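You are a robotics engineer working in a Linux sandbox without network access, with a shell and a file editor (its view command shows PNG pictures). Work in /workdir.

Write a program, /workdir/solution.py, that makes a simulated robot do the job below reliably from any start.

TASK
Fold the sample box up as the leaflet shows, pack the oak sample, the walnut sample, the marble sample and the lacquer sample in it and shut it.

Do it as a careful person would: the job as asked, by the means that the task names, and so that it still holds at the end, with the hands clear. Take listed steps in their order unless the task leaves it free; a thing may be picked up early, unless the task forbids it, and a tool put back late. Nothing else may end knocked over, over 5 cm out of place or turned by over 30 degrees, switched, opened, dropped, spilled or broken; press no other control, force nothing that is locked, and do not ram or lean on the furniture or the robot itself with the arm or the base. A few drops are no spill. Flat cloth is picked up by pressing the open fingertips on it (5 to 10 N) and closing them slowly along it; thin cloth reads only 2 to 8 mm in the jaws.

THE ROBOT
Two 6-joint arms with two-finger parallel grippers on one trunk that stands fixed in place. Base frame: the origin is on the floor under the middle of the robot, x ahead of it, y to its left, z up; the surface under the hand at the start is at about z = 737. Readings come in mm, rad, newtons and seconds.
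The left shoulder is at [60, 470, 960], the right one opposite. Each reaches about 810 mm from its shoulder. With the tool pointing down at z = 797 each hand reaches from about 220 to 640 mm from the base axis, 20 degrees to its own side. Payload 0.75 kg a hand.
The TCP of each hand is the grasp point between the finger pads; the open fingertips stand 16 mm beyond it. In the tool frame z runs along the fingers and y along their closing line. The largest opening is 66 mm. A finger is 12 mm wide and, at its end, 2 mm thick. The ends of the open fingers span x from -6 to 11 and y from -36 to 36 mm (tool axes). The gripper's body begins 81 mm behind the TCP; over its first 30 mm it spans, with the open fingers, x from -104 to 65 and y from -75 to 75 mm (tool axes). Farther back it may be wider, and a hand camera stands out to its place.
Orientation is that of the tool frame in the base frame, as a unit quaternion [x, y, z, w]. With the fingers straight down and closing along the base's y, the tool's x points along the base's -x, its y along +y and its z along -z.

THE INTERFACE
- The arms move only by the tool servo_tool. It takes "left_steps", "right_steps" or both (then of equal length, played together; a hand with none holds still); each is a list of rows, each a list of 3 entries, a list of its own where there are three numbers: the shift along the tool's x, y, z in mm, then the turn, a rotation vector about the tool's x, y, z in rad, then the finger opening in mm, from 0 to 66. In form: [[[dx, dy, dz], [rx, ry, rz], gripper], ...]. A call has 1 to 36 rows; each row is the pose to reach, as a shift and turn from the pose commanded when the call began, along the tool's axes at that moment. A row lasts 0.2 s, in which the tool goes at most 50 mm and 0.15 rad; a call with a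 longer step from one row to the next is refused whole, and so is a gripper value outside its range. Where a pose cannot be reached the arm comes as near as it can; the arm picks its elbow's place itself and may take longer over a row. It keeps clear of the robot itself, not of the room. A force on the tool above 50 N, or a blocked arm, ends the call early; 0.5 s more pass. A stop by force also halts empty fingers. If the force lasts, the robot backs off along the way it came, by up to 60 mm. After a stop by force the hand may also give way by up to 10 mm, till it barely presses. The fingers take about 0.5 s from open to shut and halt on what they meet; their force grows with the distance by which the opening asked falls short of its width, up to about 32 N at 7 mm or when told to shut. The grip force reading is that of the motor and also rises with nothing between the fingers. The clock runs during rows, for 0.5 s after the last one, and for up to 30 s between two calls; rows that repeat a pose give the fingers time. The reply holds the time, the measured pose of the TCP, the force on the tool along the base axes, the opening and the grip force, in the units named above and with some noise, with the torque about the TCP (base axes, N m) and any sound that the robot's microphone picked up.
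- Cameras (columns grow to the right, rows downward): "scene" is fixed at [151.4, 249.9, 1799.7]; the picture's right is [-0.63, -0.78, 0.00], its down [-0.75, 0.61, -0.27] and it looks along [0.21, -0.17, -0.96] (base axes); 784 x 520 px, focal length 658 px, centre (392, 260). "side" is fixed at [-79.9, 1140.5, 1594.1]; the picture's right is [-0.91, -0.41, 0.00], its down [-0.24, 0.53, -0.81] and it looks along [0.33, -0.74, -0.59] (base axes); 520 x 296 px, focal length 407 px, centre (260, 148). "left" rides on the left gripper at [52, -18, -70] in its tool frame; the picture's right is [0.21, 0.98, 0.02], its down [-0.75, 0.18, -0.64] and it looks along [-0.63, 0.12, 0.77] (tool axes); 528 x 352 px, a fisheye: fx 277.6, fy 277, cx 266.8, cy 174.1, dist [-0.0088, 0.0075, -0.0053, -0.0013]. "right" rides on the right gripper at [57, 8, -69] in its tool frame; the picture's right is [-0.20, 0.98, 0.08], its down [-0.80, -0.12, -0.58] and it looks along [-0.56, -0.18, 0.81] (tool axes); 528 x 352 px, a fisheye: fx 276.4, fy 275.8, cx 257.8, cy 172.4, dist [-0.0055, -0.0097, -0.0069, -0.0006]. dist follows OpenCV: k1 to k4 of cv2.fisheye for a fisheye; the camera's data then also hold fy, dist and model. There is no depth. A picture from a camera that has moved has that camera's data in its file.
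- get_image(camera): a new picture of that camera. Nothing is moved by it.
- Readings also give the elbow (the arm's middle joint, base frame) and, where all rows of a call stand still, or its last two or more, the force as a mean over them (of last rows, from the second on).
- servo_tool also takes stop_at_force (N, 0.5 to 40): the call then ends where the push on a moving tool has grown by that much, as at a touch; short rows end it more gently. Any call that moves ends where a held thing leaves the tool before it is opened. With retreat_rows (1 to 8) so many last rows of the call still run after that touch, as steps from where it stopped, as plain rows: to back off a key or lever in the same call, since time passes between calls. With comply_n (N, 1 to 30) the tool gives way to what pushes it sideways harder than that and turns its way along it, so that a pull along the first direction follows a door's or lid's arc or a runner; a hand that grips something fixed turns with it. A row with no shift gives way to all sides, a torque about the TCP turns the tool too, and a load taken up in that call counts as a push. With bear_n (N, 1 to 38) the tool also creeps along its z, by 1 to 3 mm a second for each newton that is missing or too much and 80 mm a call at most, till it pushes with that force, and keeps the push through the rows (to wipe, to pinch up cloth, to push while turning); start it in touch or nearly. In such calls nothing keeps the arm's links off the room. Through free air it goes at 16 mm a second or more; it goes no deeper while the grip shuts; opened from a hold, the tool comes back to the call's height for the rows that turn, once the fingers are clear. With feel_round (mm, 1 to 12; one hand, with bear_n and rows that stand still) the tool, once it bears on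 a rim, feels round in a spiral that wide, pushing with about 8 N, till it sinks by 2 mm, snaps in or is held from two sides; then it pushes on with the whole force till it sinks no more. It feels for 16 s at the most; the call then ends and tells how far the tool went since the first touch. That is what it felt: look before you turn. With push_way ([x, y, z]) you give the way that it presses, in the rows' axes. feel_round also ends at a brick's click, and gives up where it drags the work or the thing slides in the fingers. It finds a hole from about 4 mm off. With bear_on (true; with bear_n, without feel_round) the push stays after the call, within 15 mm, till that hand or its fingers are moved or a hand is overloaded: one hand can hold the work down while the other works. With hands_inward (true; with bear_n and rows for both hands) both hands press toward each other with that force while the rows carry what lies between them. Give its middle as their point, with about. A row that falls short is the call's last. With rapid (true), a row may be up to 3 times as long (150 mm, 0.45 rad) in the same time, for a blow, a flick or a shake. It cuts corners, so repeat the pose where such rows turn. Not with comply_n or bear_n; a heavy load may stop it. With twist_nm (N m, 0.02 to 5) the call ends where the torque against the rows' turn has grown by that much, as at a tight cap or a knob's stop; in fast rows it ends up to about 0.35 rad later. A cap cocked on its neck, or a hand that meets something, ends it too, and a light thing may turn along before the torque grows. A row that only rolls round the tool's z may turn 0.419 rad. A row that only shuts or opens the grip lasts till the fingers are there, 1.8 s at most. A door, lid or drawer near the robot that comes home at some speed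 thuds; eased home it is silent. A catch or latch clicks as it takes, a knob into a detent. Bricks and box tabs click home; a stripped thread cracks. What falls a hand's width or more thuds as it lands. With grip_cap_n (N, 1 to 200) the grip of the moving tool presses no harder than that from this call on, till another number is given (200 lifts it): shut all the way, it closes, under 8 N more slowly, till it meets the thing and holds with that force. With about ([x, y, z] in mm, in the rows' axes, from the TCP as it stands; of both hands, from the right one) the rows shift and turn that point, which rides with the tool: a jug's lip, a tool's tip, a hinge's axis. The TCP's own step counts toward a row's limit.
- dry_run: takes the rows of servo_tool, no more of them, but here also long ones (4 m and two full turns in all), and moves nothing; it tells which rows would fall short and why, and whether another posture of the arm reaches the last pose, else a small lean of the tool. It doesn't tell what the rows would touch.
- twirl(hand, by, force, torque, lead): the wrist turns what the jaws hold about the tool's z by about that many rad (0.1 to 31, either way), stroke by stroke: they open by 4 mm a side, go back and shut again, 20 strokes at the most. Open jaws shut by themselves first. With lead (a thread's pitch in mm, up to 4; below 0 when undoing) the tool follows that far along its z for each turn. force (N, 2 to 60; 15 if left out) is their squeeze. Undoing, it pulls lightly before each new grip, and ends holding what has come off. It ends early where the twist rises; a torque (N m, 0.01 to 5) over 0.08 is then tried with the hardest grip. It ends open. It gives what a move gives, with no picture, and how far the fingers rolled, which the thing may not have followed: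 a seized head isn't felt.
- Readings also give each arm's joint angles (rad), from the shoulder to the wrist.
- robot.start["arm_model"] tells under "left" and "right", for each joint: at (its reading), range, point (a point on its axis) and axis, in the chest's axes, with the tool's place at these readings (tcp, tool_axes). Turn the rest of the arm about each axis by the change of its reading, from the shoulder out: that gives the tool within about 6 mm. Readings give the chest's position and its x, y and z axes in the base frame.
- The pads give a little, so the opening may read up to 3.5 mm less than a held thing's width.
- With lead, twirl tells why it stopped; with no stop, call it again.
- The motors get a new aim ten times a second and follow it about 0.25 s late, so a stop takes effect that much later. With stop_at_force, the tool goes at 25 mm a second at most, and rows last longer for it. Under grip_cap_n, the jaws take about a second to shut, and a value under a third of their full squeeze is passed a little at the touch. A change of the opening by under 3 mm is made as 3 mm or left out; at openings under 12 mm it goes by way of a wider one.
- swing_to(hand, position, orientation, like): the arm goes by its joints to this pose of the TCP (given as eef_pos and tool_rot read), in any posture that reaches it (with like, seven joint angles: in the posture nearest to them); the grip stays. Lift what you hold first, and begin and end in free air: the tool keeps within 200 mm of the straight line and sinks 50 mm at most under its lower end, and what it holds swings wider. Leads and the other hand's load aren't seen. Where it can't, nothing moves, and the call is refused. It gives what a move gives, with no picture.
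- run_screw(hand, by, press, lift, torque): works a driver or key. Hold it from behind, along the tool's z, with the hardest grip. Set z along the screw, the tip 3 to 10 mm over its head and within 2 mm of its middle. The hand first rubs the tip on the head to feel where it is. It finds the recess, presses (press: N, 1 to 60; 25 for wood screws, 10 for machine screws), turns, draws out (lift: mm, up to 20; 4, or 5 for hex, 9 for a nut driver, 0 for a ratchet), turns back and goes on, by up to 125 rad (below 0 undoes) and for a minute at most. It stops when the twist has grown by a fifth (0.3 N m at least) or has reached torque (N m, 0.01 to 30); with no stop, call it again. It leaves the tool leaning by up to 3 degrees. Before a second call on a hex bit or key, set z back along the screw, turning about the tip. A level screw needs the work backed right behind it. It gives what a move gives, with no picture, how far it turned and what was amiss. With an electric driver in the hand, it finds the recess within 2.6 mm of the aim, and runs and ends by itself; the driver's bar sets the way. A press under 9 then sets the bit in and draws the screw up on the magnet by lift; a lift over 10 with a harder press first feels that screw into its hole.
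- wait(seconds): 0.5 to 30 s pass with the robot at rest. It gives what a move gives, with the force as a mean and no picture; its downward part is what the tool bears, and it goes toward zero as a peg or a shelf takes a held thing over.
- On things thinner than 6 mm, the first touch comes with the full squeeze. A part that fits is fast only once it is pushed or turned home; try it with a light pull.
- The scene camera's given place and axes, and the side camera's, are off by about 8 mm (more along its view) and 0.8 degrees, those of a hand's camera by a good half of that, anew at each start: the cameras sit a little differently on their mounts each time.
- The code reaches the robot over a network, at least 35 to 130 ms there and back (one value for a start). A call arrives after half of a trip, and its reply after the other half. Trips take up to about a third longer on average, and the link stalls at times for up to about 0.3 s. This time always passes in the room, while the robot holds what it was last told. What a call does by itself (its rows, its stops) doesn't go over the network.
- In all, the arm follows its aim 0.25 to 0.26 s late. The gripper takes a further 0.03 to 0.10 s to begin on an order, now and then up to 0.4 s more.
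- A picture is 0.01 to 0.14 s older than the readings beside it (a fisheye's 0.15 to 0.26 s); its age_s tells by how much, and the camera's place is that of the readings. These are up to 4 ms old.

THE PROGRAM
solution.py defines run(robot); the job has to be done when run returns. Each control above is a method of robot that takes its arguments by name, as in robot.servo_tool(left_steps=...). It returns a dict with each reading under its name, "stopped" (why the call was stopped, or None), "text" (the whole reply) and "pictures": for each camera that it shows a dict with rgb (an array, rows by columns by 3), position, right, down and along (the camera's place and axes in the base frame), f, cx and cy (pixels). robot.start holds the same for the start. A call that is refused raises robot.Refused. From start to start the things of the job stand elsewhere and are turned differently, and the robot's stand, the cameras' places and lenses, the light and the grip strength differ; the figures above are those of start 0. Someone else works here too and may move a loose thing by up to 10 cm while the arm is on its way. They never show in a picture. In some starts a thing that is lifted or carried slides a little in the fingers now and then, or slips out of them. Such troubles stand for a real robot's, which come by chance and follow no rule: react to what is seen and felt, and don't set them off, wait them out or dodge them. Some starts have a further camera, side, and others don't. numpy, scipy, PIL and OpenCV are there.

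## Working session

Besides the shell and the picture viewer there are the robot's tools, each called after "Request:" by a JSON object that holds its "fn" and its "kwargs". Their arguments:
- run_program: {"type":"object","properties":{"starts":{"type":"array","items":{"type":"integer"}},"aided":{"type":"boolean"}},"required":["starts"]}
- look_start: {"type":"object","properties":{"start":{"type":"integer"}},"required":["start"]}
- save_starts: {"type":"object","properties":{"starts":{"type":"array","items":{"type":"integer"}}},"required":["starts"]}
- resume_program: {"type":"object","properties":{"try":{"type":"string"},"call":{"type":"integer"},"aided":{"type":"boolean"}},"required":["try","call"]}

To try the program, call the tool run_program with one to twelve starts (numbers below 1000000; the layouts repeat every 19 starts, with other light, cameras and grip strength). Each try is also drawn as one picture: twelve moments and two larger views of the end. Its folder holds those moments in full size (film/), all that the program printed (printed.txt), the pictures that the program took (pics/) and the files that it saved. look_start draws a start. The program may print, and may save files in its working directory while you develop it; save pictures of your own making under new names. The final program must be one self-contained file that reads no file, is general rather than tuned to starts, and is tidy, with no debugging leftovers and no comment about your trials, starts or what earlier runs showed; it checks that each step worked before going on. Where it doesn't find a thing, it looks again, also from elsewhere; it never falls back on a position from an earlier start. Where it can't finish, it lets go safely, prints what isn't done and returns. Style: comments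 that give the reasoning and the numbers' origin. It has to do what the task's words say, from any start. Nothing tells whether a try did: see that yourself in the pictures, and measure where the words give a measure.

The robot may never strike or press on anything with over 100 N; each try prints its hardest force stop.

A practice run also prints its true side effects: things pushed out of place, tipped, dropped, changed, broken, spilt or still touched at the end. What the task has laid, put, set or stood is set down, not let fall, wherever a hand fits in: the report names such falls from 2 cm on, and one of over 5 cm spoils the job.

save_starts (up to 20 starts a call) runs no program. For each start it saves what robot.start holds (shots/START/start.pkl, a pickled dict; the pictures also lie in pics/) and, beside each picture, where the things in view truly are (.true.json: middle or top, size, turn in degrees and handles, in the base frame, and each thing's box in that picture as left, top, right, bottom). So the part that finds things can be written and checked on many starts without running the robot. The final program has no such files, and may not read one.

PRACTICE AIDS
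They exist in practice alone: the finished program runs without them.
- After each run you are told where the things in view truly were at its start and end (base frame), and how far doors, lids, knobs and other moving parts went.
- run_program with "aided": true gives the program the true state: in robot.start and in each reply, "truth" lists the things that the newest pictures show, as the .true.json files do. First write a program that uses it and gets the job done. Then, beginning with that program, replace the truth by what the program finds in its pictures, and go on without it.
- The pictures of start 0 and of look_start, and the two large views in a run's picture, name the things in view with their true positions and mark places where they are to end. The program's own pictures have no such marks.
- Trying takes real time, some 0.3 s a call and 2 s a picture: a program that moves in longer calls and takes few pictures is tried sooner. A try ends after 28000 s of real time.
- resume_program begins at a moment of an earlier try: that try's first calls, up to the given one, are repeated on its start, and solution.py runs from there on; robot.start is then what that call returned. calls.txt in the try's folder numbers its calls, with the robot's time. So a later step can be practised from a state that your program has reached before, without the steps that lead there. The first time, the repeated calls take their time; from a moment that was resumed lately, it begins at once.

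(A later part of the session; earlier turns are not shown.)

Request:
{"fn": "run_program", "kwargs": {"starts": [5,12,8,11,13,18], "aided": true}}

```text
start 5: the program ran to its end; ended at 1922 s after 946 calls; force stops 0; side effects: sample box is still touched; sample box roll is still touched; picture: runs/108_start5/film.png
truly, at the start (base frame, mm): sample box middle [304.0, 249.0, 746.0], turned 48.0 degrees; oak sample middle [579.0, 3.0, 753.0], turned 156.0 degrees; sample box inside top [303.0, 250.0, 748.0], turned 48.0 degrees; walnut sample middle [547.0, -100.0, 753.0], turned -81.0 degrees; marble sample middle [604.0, 117.0, 753.0], turned -145.0 degrees; lacquer sample middle [442.0, -23.0, 753.0], turned 88.0 degrees; sample box left front ear middle [311.0, 88.0, 746.0], turned to -0.0 degrees (shut 90.0, open 0.0); sample box inner wall middle [427.0, 140.0, 746.0], turned to 0.0 degrees (shut 90.0, open 0.0); sample box wall top middle [407.0, 157.0, 746.0], turned to -0.0 degrees (shut 90.0, open 0.0); sample box front wall middle [387.0, 176.0, 746.0], turned to -0.0 degrees (shut 90.0, open 0.0); sample box right side middle [381.0, 336.0, 746.0], turned to 0.0 degrees (shut 90.0, open 0.0); sample box right front ear middle [465.0, 261.0, 746.0], turned to -0.0 degrees (shut 90.0, open 0.0); sample box left side middle [227.0, 163.0, 746.0], turned to 0.0 degrees (shut 90.0, open 0.0); sample box back wall middle [221.0, 323.0, 746.0], turned to -0.0 degrees (shut 90.0, open 0.0); sample box right back ear middle [298.0, 409.0, 746.0], turned to 0.0 degrees (shut 90.0, open 0.0); sample box left back ear middle [145.0, 236.0, 746.0], turned to 0.0 degrees (shut 90.0, open 0.0)
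truly, at the end (base frame, mm): sample box middle [402.0, -9.0, 746.0], turned -1.0 degrees; oak sample middle [624.0, -57.0, 753.0], turned 127.0 degrees; sample box inside top [402.0, -7.0, 748.0], turned -1.0 degrees; walnut sample middle [562.0, -229.0, 753.0], turned -64.0 degrees; marble sample middle [638.0, 96.0, 753.0], turned -123.0 degrees; lacquer sample middle [613.0, -149.0, 753.0], turned 119.0 degrees; sample box right front ear middle [463.0, -93.0, 770.0], turned to 89.6 degrees (shut 90.0, open 0.0); sample box front wall middle [400.0, -96.0, 770.0], turned to 89.4 degrees (shut 90.0, open 0.0); sample box inner wall middle [401.0, -89.0, 770.0], turned to 86.9 degrees (shut 90.0, open 0.0); sample box wall top middle [401.0, -93.0, 794.0], turned to 92.3 degrees (shut 90.0, open 0.0); sample box left front ear middle [338.0, -92.0, 770.0], turned to 89.6 degrees (shut 90.0, open 0.0); sample box left side middle [310.0, -8.0, 770.0], turned to 89.8 degrees (shut 90.0, open 0.0); sample box right side middle [493.0, -10.0, 770.0], turned to 89.8 degrees (shut 90.0, open 0.0); sample box left back ear middle [338.0, 74.0, 770.0], turned to 91.6 degrees (shut 90.0, open 0.0); sample box right back ear middle [467.0, 72.0, 770.0], turned to 92.9 degrees (shut 90.0, open 0.0); sample box back wall middle [403.0, 102.0, 746.0], turned to 0.0 degrees (shut 90.0, open 0.0)
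truly, parts that move: sample box left front ear turns from 90 (shut) to 0 (open) degrees: -0 at the start, -0 to 144.4 on the way, 89.6 at the end; sample box inner wall turns from 90 (shut) to 0 (open) degrees: 0 at the start, -0.3 to 123.2 on the way, 86.9 at the end; sample box wall top turns from 90 (shut) to 0 (open) degrees: -0 at the start, -0.1 to 95.1 on the way, 92.3 at the end; sample box front wall turns from 90 (shut) to 0 (open) degrees: -0 at the start, -0.1 to 93.4 on the way, 89.4 at the end; sample box right side turns from 90 (shut) to 0 (open) degrees: 0 at the start, 0 to 134.9 on the way, 89.8 at the end; sample box right front ear turns from 90 (shut) to 0 (open) degrees: -0 at the start, -1.9 to 147.4 on the way, 89.6 at the end; sample box left side turns from 90 (shut) to 0 (open) degrees: 0 at the start, 0 to 132.7 on the way, 89.8 at the end; sample box back wall turns from 90 (shut) to 0 (open) degrees: -0 at the start, -1 to 0.1 on the way, 0 at the end
Could not fold and lock the front wall: the left arm was stopped: out of reach.
The hands could not be drawn back: the right arm was stopped: out of reach.

start 12: the program ran to its end; ended at 1889 s after 939 calls; force stops 0; side effects: none; picture: runs/108_start12/film.png
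truly, at the start (base frame, mm): sample box middle [275.0, 244.0, 739.0], turned 43.0 degrees; oak sample middle [517.0, 18.0, 746.0], turned -51.0 degrees; sample box inside top [274.0, 245.0, 740.0], turned 43.0 degrees; walnut sample middle [426.0, 23.0, 746.0], turned -90.0 degrees; marble sample middle [566.0, 128.0, 746.0], turned -27.0 degrees; lacquer sample middle [546.0, 226.0, 746.0], turned -101.0 degrees; leaflet middle [486.0, 574.0, 870.0], turned -42.0 degrees; sample box right side middle [360.0, 323.0, 739.0], turned to 0.0 degrees (shut 90.0, open 0.0); sample box right back ear middle [284.0, 403.0, 739.0], turned to 0.0 degrees (shut 90.0, open 0.0); sample box left front ear middle [268.0, 83.0, 739.0], turned to -0.0 degrees (shut 90.0, open 0.0); sample box right front ear middle [437.0, 241.0, 739.0], turned to -0.0 degrees (shut 90.0, open 0.0); sample box inner wall middle [388.0, 123.0, 739.0], turned to 0.0 degrees (shut 90.0, open 0.0); sample box wall top middle [370.0, 143.0, 739.0], turned to -0.0 degrees (shut 90.0, open 0.0); sample box right lid wing middle [202.0, 476.0, 739.0], turned to 0.0 degrees (shut 90.0, open 0.0); sample box back wall middle [200.0, 324.0, 739.0], turned to -0.0 degrees (shut 90.0, open 0.0); sample box front wall middle [351.0, 163.0, 739.0], turned to -0.0 degrees (shut 90.0, open 0.0)
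truly, at the end (base frame, mm): sample box middle [428.0, -20.0, 739.0], turned 11.0 degrees; oak sample middle [599.0, -192.0, 746.0], turned -62.0 degrees; sample box inside top [428.0, -19.0, 741.0], turned 11.0 degrees; walnut sample middle [647.0, -110.0, 746.0], turned -57.0 degrees; marble sample middle [639.0, 156.0, 746.0], turned 61.0 degrees; lacquer sample middle [586.0, 250.0, 746.0], turned -114.0 degrees; sample box lid flap middle [369.0, 291.0, 739.0], turned to 0.7 degrees (shut 90.0, open 0.0); leaflet middle [486.0, 574.0, 870.0], turned -42.0 degrees; sample box left lid wing middle [283.0, 175.0, 739.0], turned to 0.0 degrees (shut 90.0, open 0.0); sample box lid middle [388.0, 192.0, 739.0], turned to 0.1 degrees (shut 90.0, open 0.0); sample box left front ear middle [383.0, -114.0, 763.0], turned to 89.6 degrees (shut 90.0, open 0.0); sample box right lid wing middle [491.0, 215.0, 739.0], turned to 0.0 degrees (shut 90.0, open 0.0); sample box wall top middle [444.0, -102.0, 787.0], turned to 93.2 degrees (shut 90.0, open 0.0); sample box front wall middle [444.0, -106.0, 763.0], turned to 89.4 degrees (shut 90.0, open 0.0); sample box inner wall middle [443.0, -99.0, 763.0], turned to 85.9 degrees (shut 90.0, open 0.0); sample box back wall middle [407.0, 88.0, 739.0], turned to -0.1 degrees (shut 90.0, open 0.0)
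truly, parts that move: sample box right side turns from 90 (shut) to 0 (open) degrees: 0 at the start, 0 to 132.4 on the way, 89.8 at the end; sample box right back ear turns from 90 (shut) to 0 (open) degrees: 0 at the start, 0 to 157.8 on the way, 93.8 at the end; sample box left front ear turns from 90 (shut) to 0 (open) degrees: -0 at the start, -3.7 to 143.1 on the way, 89.6 at the end; sample box right front ear turns from 90 (shut) to 0 (open) degrees: -0 at the start, -4 to 155.9 on the way, 89.6 at the end; sample box inner wall turns from 90 (shut) to 0 (open) degrees: 0 at the start, -0.4 to 123.5 on the way, 85.9 at the end; sample box wall top turns from 90 (shut) to 0 (open) degrees: -0 at the start, -0.1 to 95.1 on the way, 93.2 at the end; sample box right lid wing turns from 90 (shut) to 0 (open) degrees: 0 at the start, 0 to 0.1 on the way, 0 at the end; sample box back wall turns from 90 (shut) to 0 (open) degrees: -0 at the start, -2.1 to 1.3 on the way, -0.1 at the end
Could not fold and lock the front wall: the front wall's tabs did not click home.

start 8: the program ran to its end; ended at 1439 s after 662 calls; force stops 1, the hardest at 50 N; side effects: sample box is still touched; sample box inner is still touched; picture: runs/108_start8/film.png
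truly, at the start (base frame, mm): sample box middle [374.0, 224.0, 732.0], turned 8.0 degrees; oak sample middle [386.0, -147.0, 739.0], turned 111.0 degrees; sample box inside top [374.0, 226.0, 733.0], turned 8.0 degrees; walnut sample middle [297.0, -45.0, 739.0], turned -160.0 degrees; marble sample middle [510.0, -135.0, 739.0], turned -128.0 degrees; lacquer sample middle [313.0, -211.0, 739.0], turned 168.0 degrees; sample box left front ear middle [275.0, 97.0, 732.0], turned to -0.0 degrees (shut 90.0, open 0.0); sample box front wall middle [389.0, 114.0, 732.0], turned to -0.0 degrees (shut 90.0, open 0.0); sample box wall top middle [393.0, 87.0, 732.0], turned to -0.0 degrees (shut 90.0, open 0.0); sample box left side middle [259.0, 208.0, 732.0], turned to 0.0 degrees (shut 90.0, open 0.0); sample box inner wall middle [397.0, 61.0, 732.0], turned to 0.0 degrees (shut 90.0, open 0.0); sample box right front ear middle [504.0, 129.0, 732.0], turned to -0.0 degrees (shut 90.0, open 0.0); sample box right side middle [489.0, 240.0, 732.0], turned to 0.0 degrees (shut 90.0, open 0.0); sample box left back ear middle [245.0, 317.0, 732.0], turned to 0.0 degrees (shut 90.0, open 0.0); sample box back wall middle [359.0, 334.0, 732.0], turned to -0.0 degrees (shut 90.0, open 0.0); sample box right back ear middle [473.0, 349.0, 732.0], turned to 0.0 degrees (shut 90.0, open 0.0)
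truly, at the end (base frame, mm): sample box middle [393.0, -34.0, 732.0], turned -1.0 degrees; oak sample middle [513.0, -268.0, 739.0], turned 113.0 degrees; sample box inside top [393.0, -33.0, 733.0], turned -1.0 degrees; walnut sample middle [486.0, -348.0, 739.0], turned -74.0 degrees; marble sample middle [594.0, -318.0, 739.0], turned -75.0 degrees; lacquer sample middle [264.0, -272.0, 739.0], turned 135.0 degrees; sample box right front ear middle [454.0, -119.0, 756.0], turned to 89.6 degrees (shut 90.0, open 0.0); sample box front wall middle [391.0, -121.0, 756.0], turned to 89.4 degrees (shut 90.0, open 0.0); sample box inner wall middle [391.0, -114.0, 756.0], turned to 87.0 degrees (shut 90.0, open 0.0); sample box left front ear middle [329.0, -117.0, 756.0], turned to 89.6 degrees (shut 90.0, open 0.0); sample box wall top middle [391.0, -118.0, 780.0], turned to 92.1 degrees (shut 90.0, open 0.0); sample box left side middle [301.0, -33.0, 756.0], turned to 89.8 degrees (shut 90.0, open 0.0); sample box right side middle [484.0, -36.0, 756.0], turned to 89.8 degrees (shut 90.0, open 0.0); sample box left back ear middle [329.0, 49.0, 756.0], turned to 92.2 degrees (shut 90.0, open 0.0); sample box right back ear middle [459.0, 46.0, 756.0], turned to 93.9 degrees (shut 90.0, open 0.0); sample box back wall middle [395.0, 76.0, 732.0], turned to -0.0 degrees (shut 90.0, open 0.0)
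truly, parts that move: sample box left front ear turns from 90 (shut) to 0 (open) degrees: -0 at the start, -3.7 to 143 on the way, 89.6 at the end; sample box front wall turns from 90 (shut) to 0 (open) degrees: -0 at the start, -0.3 to 91.5 on the way, 89.4 at the end; sample box wall top turns from 90 (shut) to 0 (open) degrees: -0 at the start, -0.1 to 94.1 on the way, 92.1 at the end; sample box left side turns from 90 (shut) to 0 (open) degrees: 0 at the start, -0.1 to 136.3 on the way, 89.8 at the end; sample box inner wall turns from 90 (shut) to 0 (open) degrees: 0 at the start, -0.3 to 124.1 on the way, 87 at the end; sample box right front ear turns from 90 (shut) to 0 (open) degrees: -0 at the start, -2.1 to 146.2 on the way, 89.6 at the end; sample box right side turns from 90 (shut) to 0 (open) degrees: 0 at the start, 0 to 135.4 on the way, 89.8 at the end; sample box left back ear turns from 90 (shut) to 0 (open) degrees: 0 at the start, -3.7 to 155.1 on the way, 92.2 at the end
Could not fold and lock the front wall: the left arm was stopped: out of reach.
The hands could not be drawn back: the right arm was stopped: out of reach.

start 11: the program ran to its end; ended at 1981 s after 876 calls; force stops 0; side effects: none; picture: runs/108_start11/film.png
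truly, at the start (base frame, mm): sample box middle [403.0, 100.0, 733.0], turned 20.0 degrees; oak sample middle [577.0, -249.0, 740.0], turned 61.0 degrees; sample box inside top [402.0, 101.0, 735.0], turned 20.0 degrees; walnut sample middle [507.0, -172.0, 740.0], turned -176.0 degrees; marble sample middle [467.0, -295.0, 740.0], turned 35.0 degrees; lacquer sample middle [331.0, -172.0, 740.0], turned -84.0 degrees; sample box left side middle [294.0, 61.0, 733.0], turned to 0.0 degrees (shut 90.0, open 0.0); sample box left front ear middle [332.0, -45.0, 733.0], turned to -0.0 degrees (shut 90.0, open 0.0); sample box front wall middle [440.0, -4.0, 733.0], turned to -0.0 degrees (shut 90.0, open 0.0); sample box wall top middle [449.0, -30.0, 733.0], turned to -0.0 degrees (shut 90.0, open 0.0); sample box left back ear middle [257.0, 165.0, 733.0], turned to 0.0 degrees (shut 90.0, open 0.0); sample box back wall middle [366.0, 204.0, 733.0], turned to -0.0 degrees (shut 90.0, open 0.0); sample box inner wall middle [458.0, -56.0, 733.0], turned to -0.0 degrees (shut 90.0, open 0.0); sample box right side middle [512.0, 139.0, 733.0], turned to 0.0 degrees (shut 90.0, open 0.0); sample box right front ear middle [549.0, 33.0, 733.0], turned to -0.0 degrees (shut 90.0, open 0.0); sample box right back ear middle [474.0, 242.0, 733.0], turned to 0.0 degrees (shut 90.0, open 0.0)
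truly, at the end (base frame, mm): sample box middle [396.0, -48.0, 733.0], turned -1.0 degrees; oak sample middle [577.0, -249.0, 740.0], turned 61.0 degrees; sample box inside top [396.0, -47.0, 735.0], turned -1.0 degrees; walnut sample middle [578.0, -350.0, 740.0], turned 104.0 degrees; marble sample middle [491.0, -307.0, 740.0], turned 111.0 degrees; lacquer sample middle [260.0, -273.0, 740.0], turned -46.0 degrees; sample box lid flap middle [401.0, 269.0, 733.0], turned to 0.1 degrees (shut 90.0, open 0.0); sample box left lid wing middle [294.0, 173.0, 733.0], turned to 0.0 degrees (shut 90.0, open 0.0); sample box lid middle [399.0, 168.0, 733.0], turned to 0.0 degrees (shut 90.0, open 0.0); sample box wall top middle [395.0, -132.0, 781.0], turned to 91.9 degrees (shut 90.0, open 0.0); sample box left front ear middle [333.0, -131.0, 757.0], turned to 89.6 degrees (shut 90.0, open 0.0); sample box front wall middle [395.0, -135.0, 757.0], turned to 89.4 degrees (shut 90.0, open 0.0); sample box inner wall middle [395.0, -128.0, 757.0], turned to 87.2 degrees (shut 90.0, open 0.0); sample box right front ear middle [457.0, -133.0, 757.0], turned to 89.6 degrees (shut 90.0, open 0.0); sample box right lid wing middle [505.0, 170.0, 733.0], turned to 0.0 degrees (shut 90.0, open 0.0); sample box left side middle [305.0, -47.0, 757.0], turned to 89.8 degrees (shut 90.0, open 0.0)
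truly, parts that move: sample box left side turns from 90 (shut) to 0 (open) degrees: 0 at the start, 0 to 135.4 on the way, 89.8 at the end; sample box left front ear turns from 90 (shut) to 0 (open) degrees: -0 at the start, -2.1 to 142.9 on the way, 89.6 at the end; sample box front wall turns from 90 (shut) to 0 (open) degrees: -0 at the start, -0.1 to 90.6 on the way, 89.4 at the end; sample box wall top turns from 90 (shut) to 0 (open) degrees: -0 at the start, -0 to 94.5 on the way, 91.9 at the end; sample box left back ear turns from 90 (shut) to 0 (open) degrees: 0 at the start, -2.1 to 153 on the way, 90.8 at the end; sample box back wall turns from 90 (shut) to 0 (open) degrees: -0 at the start, -2 to 0.1 on the way, -0 at the end; sample box inner wall turns from 90 (shut) to 0 (open) degrees: -0 at the start, -0.3 to 124.2 on the way, 87.2 at the end; sample box right side turns from 90 (shut) to 0 (open) degrees: 0 at the start, 0 to 134.7 on the way, 89.8 at the end
Could not fold and lock the front wall: the left arm was stopped: stopped in row 4 (left hand): the arm was blocked (arm near the other arm); the commanded pose is now the measured one.

start 13: the program ran to its end; ended at 995 s after 489 calls; force stops 0; side effects: none; picture: runs/108_start13/film.png
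truly, at the start (base frame, mm): sample box middle [481.0, 33.0, 735.0], turned 7.0 degrees; oak sample middle [460.0, -227.0, 742.0], turned -83.0 degrees; sample box inside top [480.0, 34.0, 736.0], turned 7.0 degrees; walnut sample middle [374.0, -199.0, 742.0], turned 96.0 degrees; marble sample middle [605.0, -163.0, 742.0], turned -25.0 degrees; lacquer sample middle [304.0, -123.0, 742.0], turned -31.0 degrees; sample box inner wall middle [500.0, -131.0, 735.0], turned to 0.0 degrees (shut 90.0, open 0.0); sample box left side middle [366.0, 19.0, 735.0], turned to -0.0 degrees (shut 90.0, open 0.0); sample box left back ear middle [353.0, 128.0, 735.0], turned to 0.0 degrees (shut 90.0, open 0.0); sample box wall top middle [497.0, -105.0, 735.0], turned to 0.0 degrees (shut 90.0, open 0.0); sample box left front ear middle [379.0, -93.0, 735.0], turned to -0.0 degrees (shut 90.0, open 0.0); sample box front wall middle [494.0, -77.0, 735.0], turned to 0.0 degrees (shut 90.0, open 0.0); sample box back wall middle [467.0, 143.0, 735.0], turned to -0.0 degrees (shut 90.0, open 0.0); sample box left lid wing middle [350.0, 238.0, 735.0], turned to 0.0 degrees (shut 90.0, open 0.0); sample box right front ear middle [609.0, -65.0, 735.0], turned to 0.0 degrees (shut 90.0, open 0.0); sample box lid middle [455.0, 247.0, 735.0], turned to 0.0 degrees (shut 90.0, open 0.0)
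truly, at the end (base frame, mm): sample box middle [399.0, 68.0, 735.0], turned 0.0 degrees; oak sample middle [509.0, -273.0, 742.0], turned -65.0 degrees; sample box inside top [399.0, 70.0, 736.0], turned 0.0 degrees; walnut sample middle [287.0, -293.0, 742.0], turned 128.0 degrees; marble sample middle [589.0, -320.0, 742.0], turned -74.0 degrees; lacquer sample middle [476.0, -354.0, 742.0], turned -73.0 degrees; sample box left lid wing middle [294.0, 288.0, 735.0], turned to 0.0 degrees (shut 90.0, open 0.0); sample box lid flap middle [401.0, 385.0, 735.0], turned to 0.0 degrees (shut 90.0, open 0.0); sample box lid middle [400.0, 284.0, 735.0], turned to -0.0 degrees (shut 90.0, open 0.0); sample box left back ear middle [303.0, 179.0, 758.0], turned to -1.0 degrees (shut 90.0, open 0.0); sample box back wall middle [399.0, 179.0, 735.0], turned to 0.0 degrees (shut 90.0, open 0.0); sample box right lid wing middle [506.0, 287.0, 735.0], turned to 0.0 degrees (shut 90.0, open 0.0); sample box left side middle [303.0, 69.0, 758.0], turned to 79.7 degrees (shut 90.0, open 0.0); sample box right back ear middle [515.0, 178.0, 735.0], turned to 0.1 degrees (shut 90.0, open 0.0); sample box inner wall middle [398.0, -97.0, 735.0], turned to 0.0 degrees (shut 90.0, open 0.0); sample box left front ear middle [302.0, -44.0, 758.0], turned to -1.0 degrees (shut 90.0, open 0.0)
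truly, parts that move: sample box inner wall turns from 90 (shut) to 0 (open) degrees: 0 at the start, 0 to 0 on the way, 0 at the end; sample box left side turns from 90 (shut) to 0 (open) degrees: -0 at the start, -0 to 134.7 on the way, 79.7 at the end; sample box left back ear turns from 90 (shut) to 0 (open) degrees: 0 at the start, -1 to 0.1 on the way, -1 at the end; sample box wall top turns from 90 (shut) to 0 (open) degrees: 0 at the start, 0 to 0.1 on the way, 0.1 at the end; sample box left front ear turns from 90 (shut) to 0 (open) degrees: -0 at the start, -1 to 0.2 on the way, -1 at the end; sample box front wall turns from 90 (shut) to 0 (open) degrees: 0 at the start, 0 to 0.1 on the way, 0 at the end; sample box back wall turns from 90 (shut) to 0 (open) degrees: -0 at the start, -0 to 0.1 on the way, 0 at the end; sample box left lid wing turns from 90 (shut) to 0 (open) degrees: 0 at the start, 0 to 0 on the way, 0 at the end
Could not fold the right side: the right side did not come up.

start 18: the program ran to its end; ended at 310 s after 177 calls; force stops 2, the hardest at 72 N; side effects: none; picture: runs/108_start18/film.png
truly, at the start (base frame, mm): sample box middle [333.0, 52.0, 734.0], turned -7.0 degrees; oak sample middle [384.0, -182.0, 743.0], turned -89.0 degrees; sample box inside top [333.0, 54.0, 736.0], turned -7.0 degrees; walnut sample middle [507.0, -234.0, 743.0], turned 175.0 degrees; marble sample middle [267.0, -312.0, 743.0], turned -133.0 degrees; lacquer sample middle [491.0, -394.0, 743.0], turned -43.0 degrees; sample box front wall middle [320.0, -58.0, 734.0], turned to -0.0 degrees (shut 90.0, open 0.0); sample box wall top middle [317.0, -85.0, 734.0], turned to -0.0 degrees (shut 90.0, open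 0.0); sample box left front ear middle [205.0, -46.0, 734.0], turned to -0.0 degrees (shut 90.0, open 0.0); sample box left side middle [218.0, 66.0, 734.0], turned to 0.0 degrees (shut 90.0, open 0.0); sample box inner wall middle [314.0, -112.0, 734.0], turned to 0.0 degrees (shut 90.0, open 0.0); sample box right front ear middle [435.0, -73.0, 734.0], turned to -0.0 degrees (shut 90.0, open 0.0); sample box right side middle [448.0, 39.0, 734.0], turned to 0.0 degrees (shut 90.0, open 0.0); sample box back wall middle [346.0, 162.0, 734.0], turned to -0.0 degrees (shut 90.0, open 0.0); sample box left back ear middle [231.0, 175.0, 734.0], turned to 0.0 degrees (shut 90.0, open 0.0); sample box right back ear middle [461.0, 148.0, 734.0], turned to 0.0 degrees (shut 90.0, open 0.0)
truly, at the end (base frame, mm): sample box middle [337.0, 51.0, 735.0], turned -8.0 degrees; oak sample middle [377.0, -394.0, 743.0], turned -77.0 degrees; sample box inside top [337.0, 53.0, 736.0], turned -8.0 degrees; walnut sample middle [539.0, -256.0, 743.0], turned 114.0 degrees; marble sample middle [267.0, -312.0, 743.0], turned -133.0 degrees; lacquer sample middle [491.0, -394.0, 743.0], turned -43.0 degrees; sample box lid flap middle [378.0, 365.0, 735.0], turned to 0.2 degrees (shut 90.0, open 0.0); sample box left lid wing middle [261.0, 282.0, 735.0], turned to 0.0 degrees (shut 90.0, open 0.0); sample box lid middle [365.0, 265.0, 734.0], turned to 0.0 degrees (shut 90.0, open 0.0); sample box left back ear middle [237.0, 175.0, 735.0], turned to 0.0 degrees (shut 90.0, open 0.0); sample box right lid wing middle [470.0, 255.0, 735.0], turned to 0.0 degrees (shut 90.0, open 0.0); sample box back wall middle [351.0, 161.0, 735.0], turned to -0.0 degrees (shut 90.0, open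 0.0); sample box inner wall middle [315.0, -113.0, 735.0], turned to 0.0 degrees (shut 90.0, open 0.0); sample box right back ear middle [466.0, 145.0, 735.0], turned to 0.0 degrees (shut 90.0, open 0.0); sample box wall top middle [319.0, -86.0, 735.0], turned to 0.0 degrees (shut 90.0, open 0.0); sample box left side middle [222.0, 66.0, 735.0], turned to 0.0 degrees (shut 90.0, open 0.0)
truly, parts that move: sample box front wall turns from 90 (shut) to 0 (open) degrees: -0 at the start, -0 to -0 on the way, 0 at the end; sample box wall top turns from 90 (shut) to 0 (open) degrees: -0 at the start, -0 to -0 on the way, 0 at the end; sample box left front ear turns from 90 (shut) to 0 (open) degrees: -0 at the start, -0 to 0.1 on the way, 0.1 at the end; sample box left side turns from 90 (shut) to 0 (open) degrees: 0 at the start, 0 to 0 on the way, 0 at the end; sample box inner wall turns from 90 (shut) to 0 (open) degrees: 0 at the start, 0 to 0 on the way, 0 at the end; sample box right front ear turns from 90 (shut) to 0 (open) degrees: -0 at the start, -0 to -0 on the way, 0 at the end; sample box right side turns from 90 (shut) to 0 (open) degrees: 0 at the start, 0 to 0 on the way, 0 at the end; sample box back wall turns from 90 (shut) to 0 (open) degrees: -0 at the start, -0.1 to -0 on the way, -0 at the end
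Could not calibrate the hands: the blank does not slide.
```

```bash
cd /workdir && python3 dev/sum.py 108
```

```text
## 108_start11 last step 9 pushes 7 maxerr 9 LS135 RS134 RBE159 LBE153 RFE146 LFE143 pWT57 [9]tight-10 rWT79 rWT94 
  [9]#517 the left arm was stopped: out of reach [9]tight3 [9]tight-8 
  [9]#593 the left arm was stopped: out of reach 
  [9]#595 the right arm was stopped: out of reach [9]tight0 rWT94 [9]tight2 
  [9]#691 the left arm was stopped: stopped in row 4 (left hand): the arm was bl [9]tight0 [9]tight3 
  [9]#774 the left arm was stopped: stopped in row 4 (left hand): the arm was bl [9]tight-1 rWT94 [9]tight-1 
  [9]#865 the left arm was stopped: stopped in row 4 (left hand): the arm was bl
## 108_start12 last step 9 pushes 17 maxerr 9 
  [1]#98 the marble sample slipped out of the fingers 
  [2]#340 the left side did not come up LS136 RS130 RBE158 LBE155 RFE156 LFE143 
  [9]#613 no hand reaches to fold the front wall pWT57 [9]tight2 rWT78 rWT92 
  [9]#695 the left arm was stopped: out of reach 
  [9]#698 swing_to was refused: it found no way there; nothing moved [9]tight4 [9]#716 share 0.63 [9]#731 share 0.60 [9]#748 share 0.58 [9]#787 share 0.54 
  [9]#841 the front wall's tabs did not click home 
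  [9]#937 the front wall's tabs did not click home
## 108_start13 last step 3 pushes 8 maxerr 4 
  [2]#220 the left side did not come up 
  [2]#243 the left side did not come up 
  [2]#332 the left side stands at 13 degrees LS134 
  [3]#422 the right side did not come up 
  [3]#445 the right side did not come up 
  [3]#488 the right side did not come up
## 108_start18 last step 1 pushes 0 maxerr 0 
  [1]#93 the blank does not slide 
  [1]#109 the blank does not slide 
  [1]#125 the blank does not slide [1]tight-3 
  [1]#144 the blank does not slide [1]tight-2 
  [1]#158 the blank does not slide [1]tight-3 
  [1]#174 the blank does not slide
## 108_start5 last step 9 pushes 16 maxerr 7 
  [1]#182 a finger jams on the table LS132 RS135 RBE156 LBE154 RFE147 LFE144 pWT58 [9]tight-12 rWT81 rWT94 
  [9]#670 the left arm was stopped: out of reach 
  [9]#672 the right arm was stopped: out of reach [9]tight3 
  [9]#753 the front wall's tabs did not click home 
  [9]#828 the front wall's tabs did not click home [9]tight-8 
  [9]#944 the left arm was stopped: out of reach
## 108_start8 last step 9 pushes 5 maxerr 8 LS136 
  [3]#237 something is in the left hand's way 
  [3]#254 the left arm was stopped:  at 50 N  RS135 RBE158 LBE155 
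  [6]#394 the blank does not slide RFE146 LFE143 pWT57 [9]tight-10 rWT75 rWT88 rWT94 
  [9]#550 the left arm was stopped: out of reach 
  [9]#552 the right arm was stopped: out of reach [9]tight-1 [9]#584 share 0.59 [9]#602 share 0.58 [9]tight-14 rWT94 
  [9]#660 the left arm was stopped: out of reach
```

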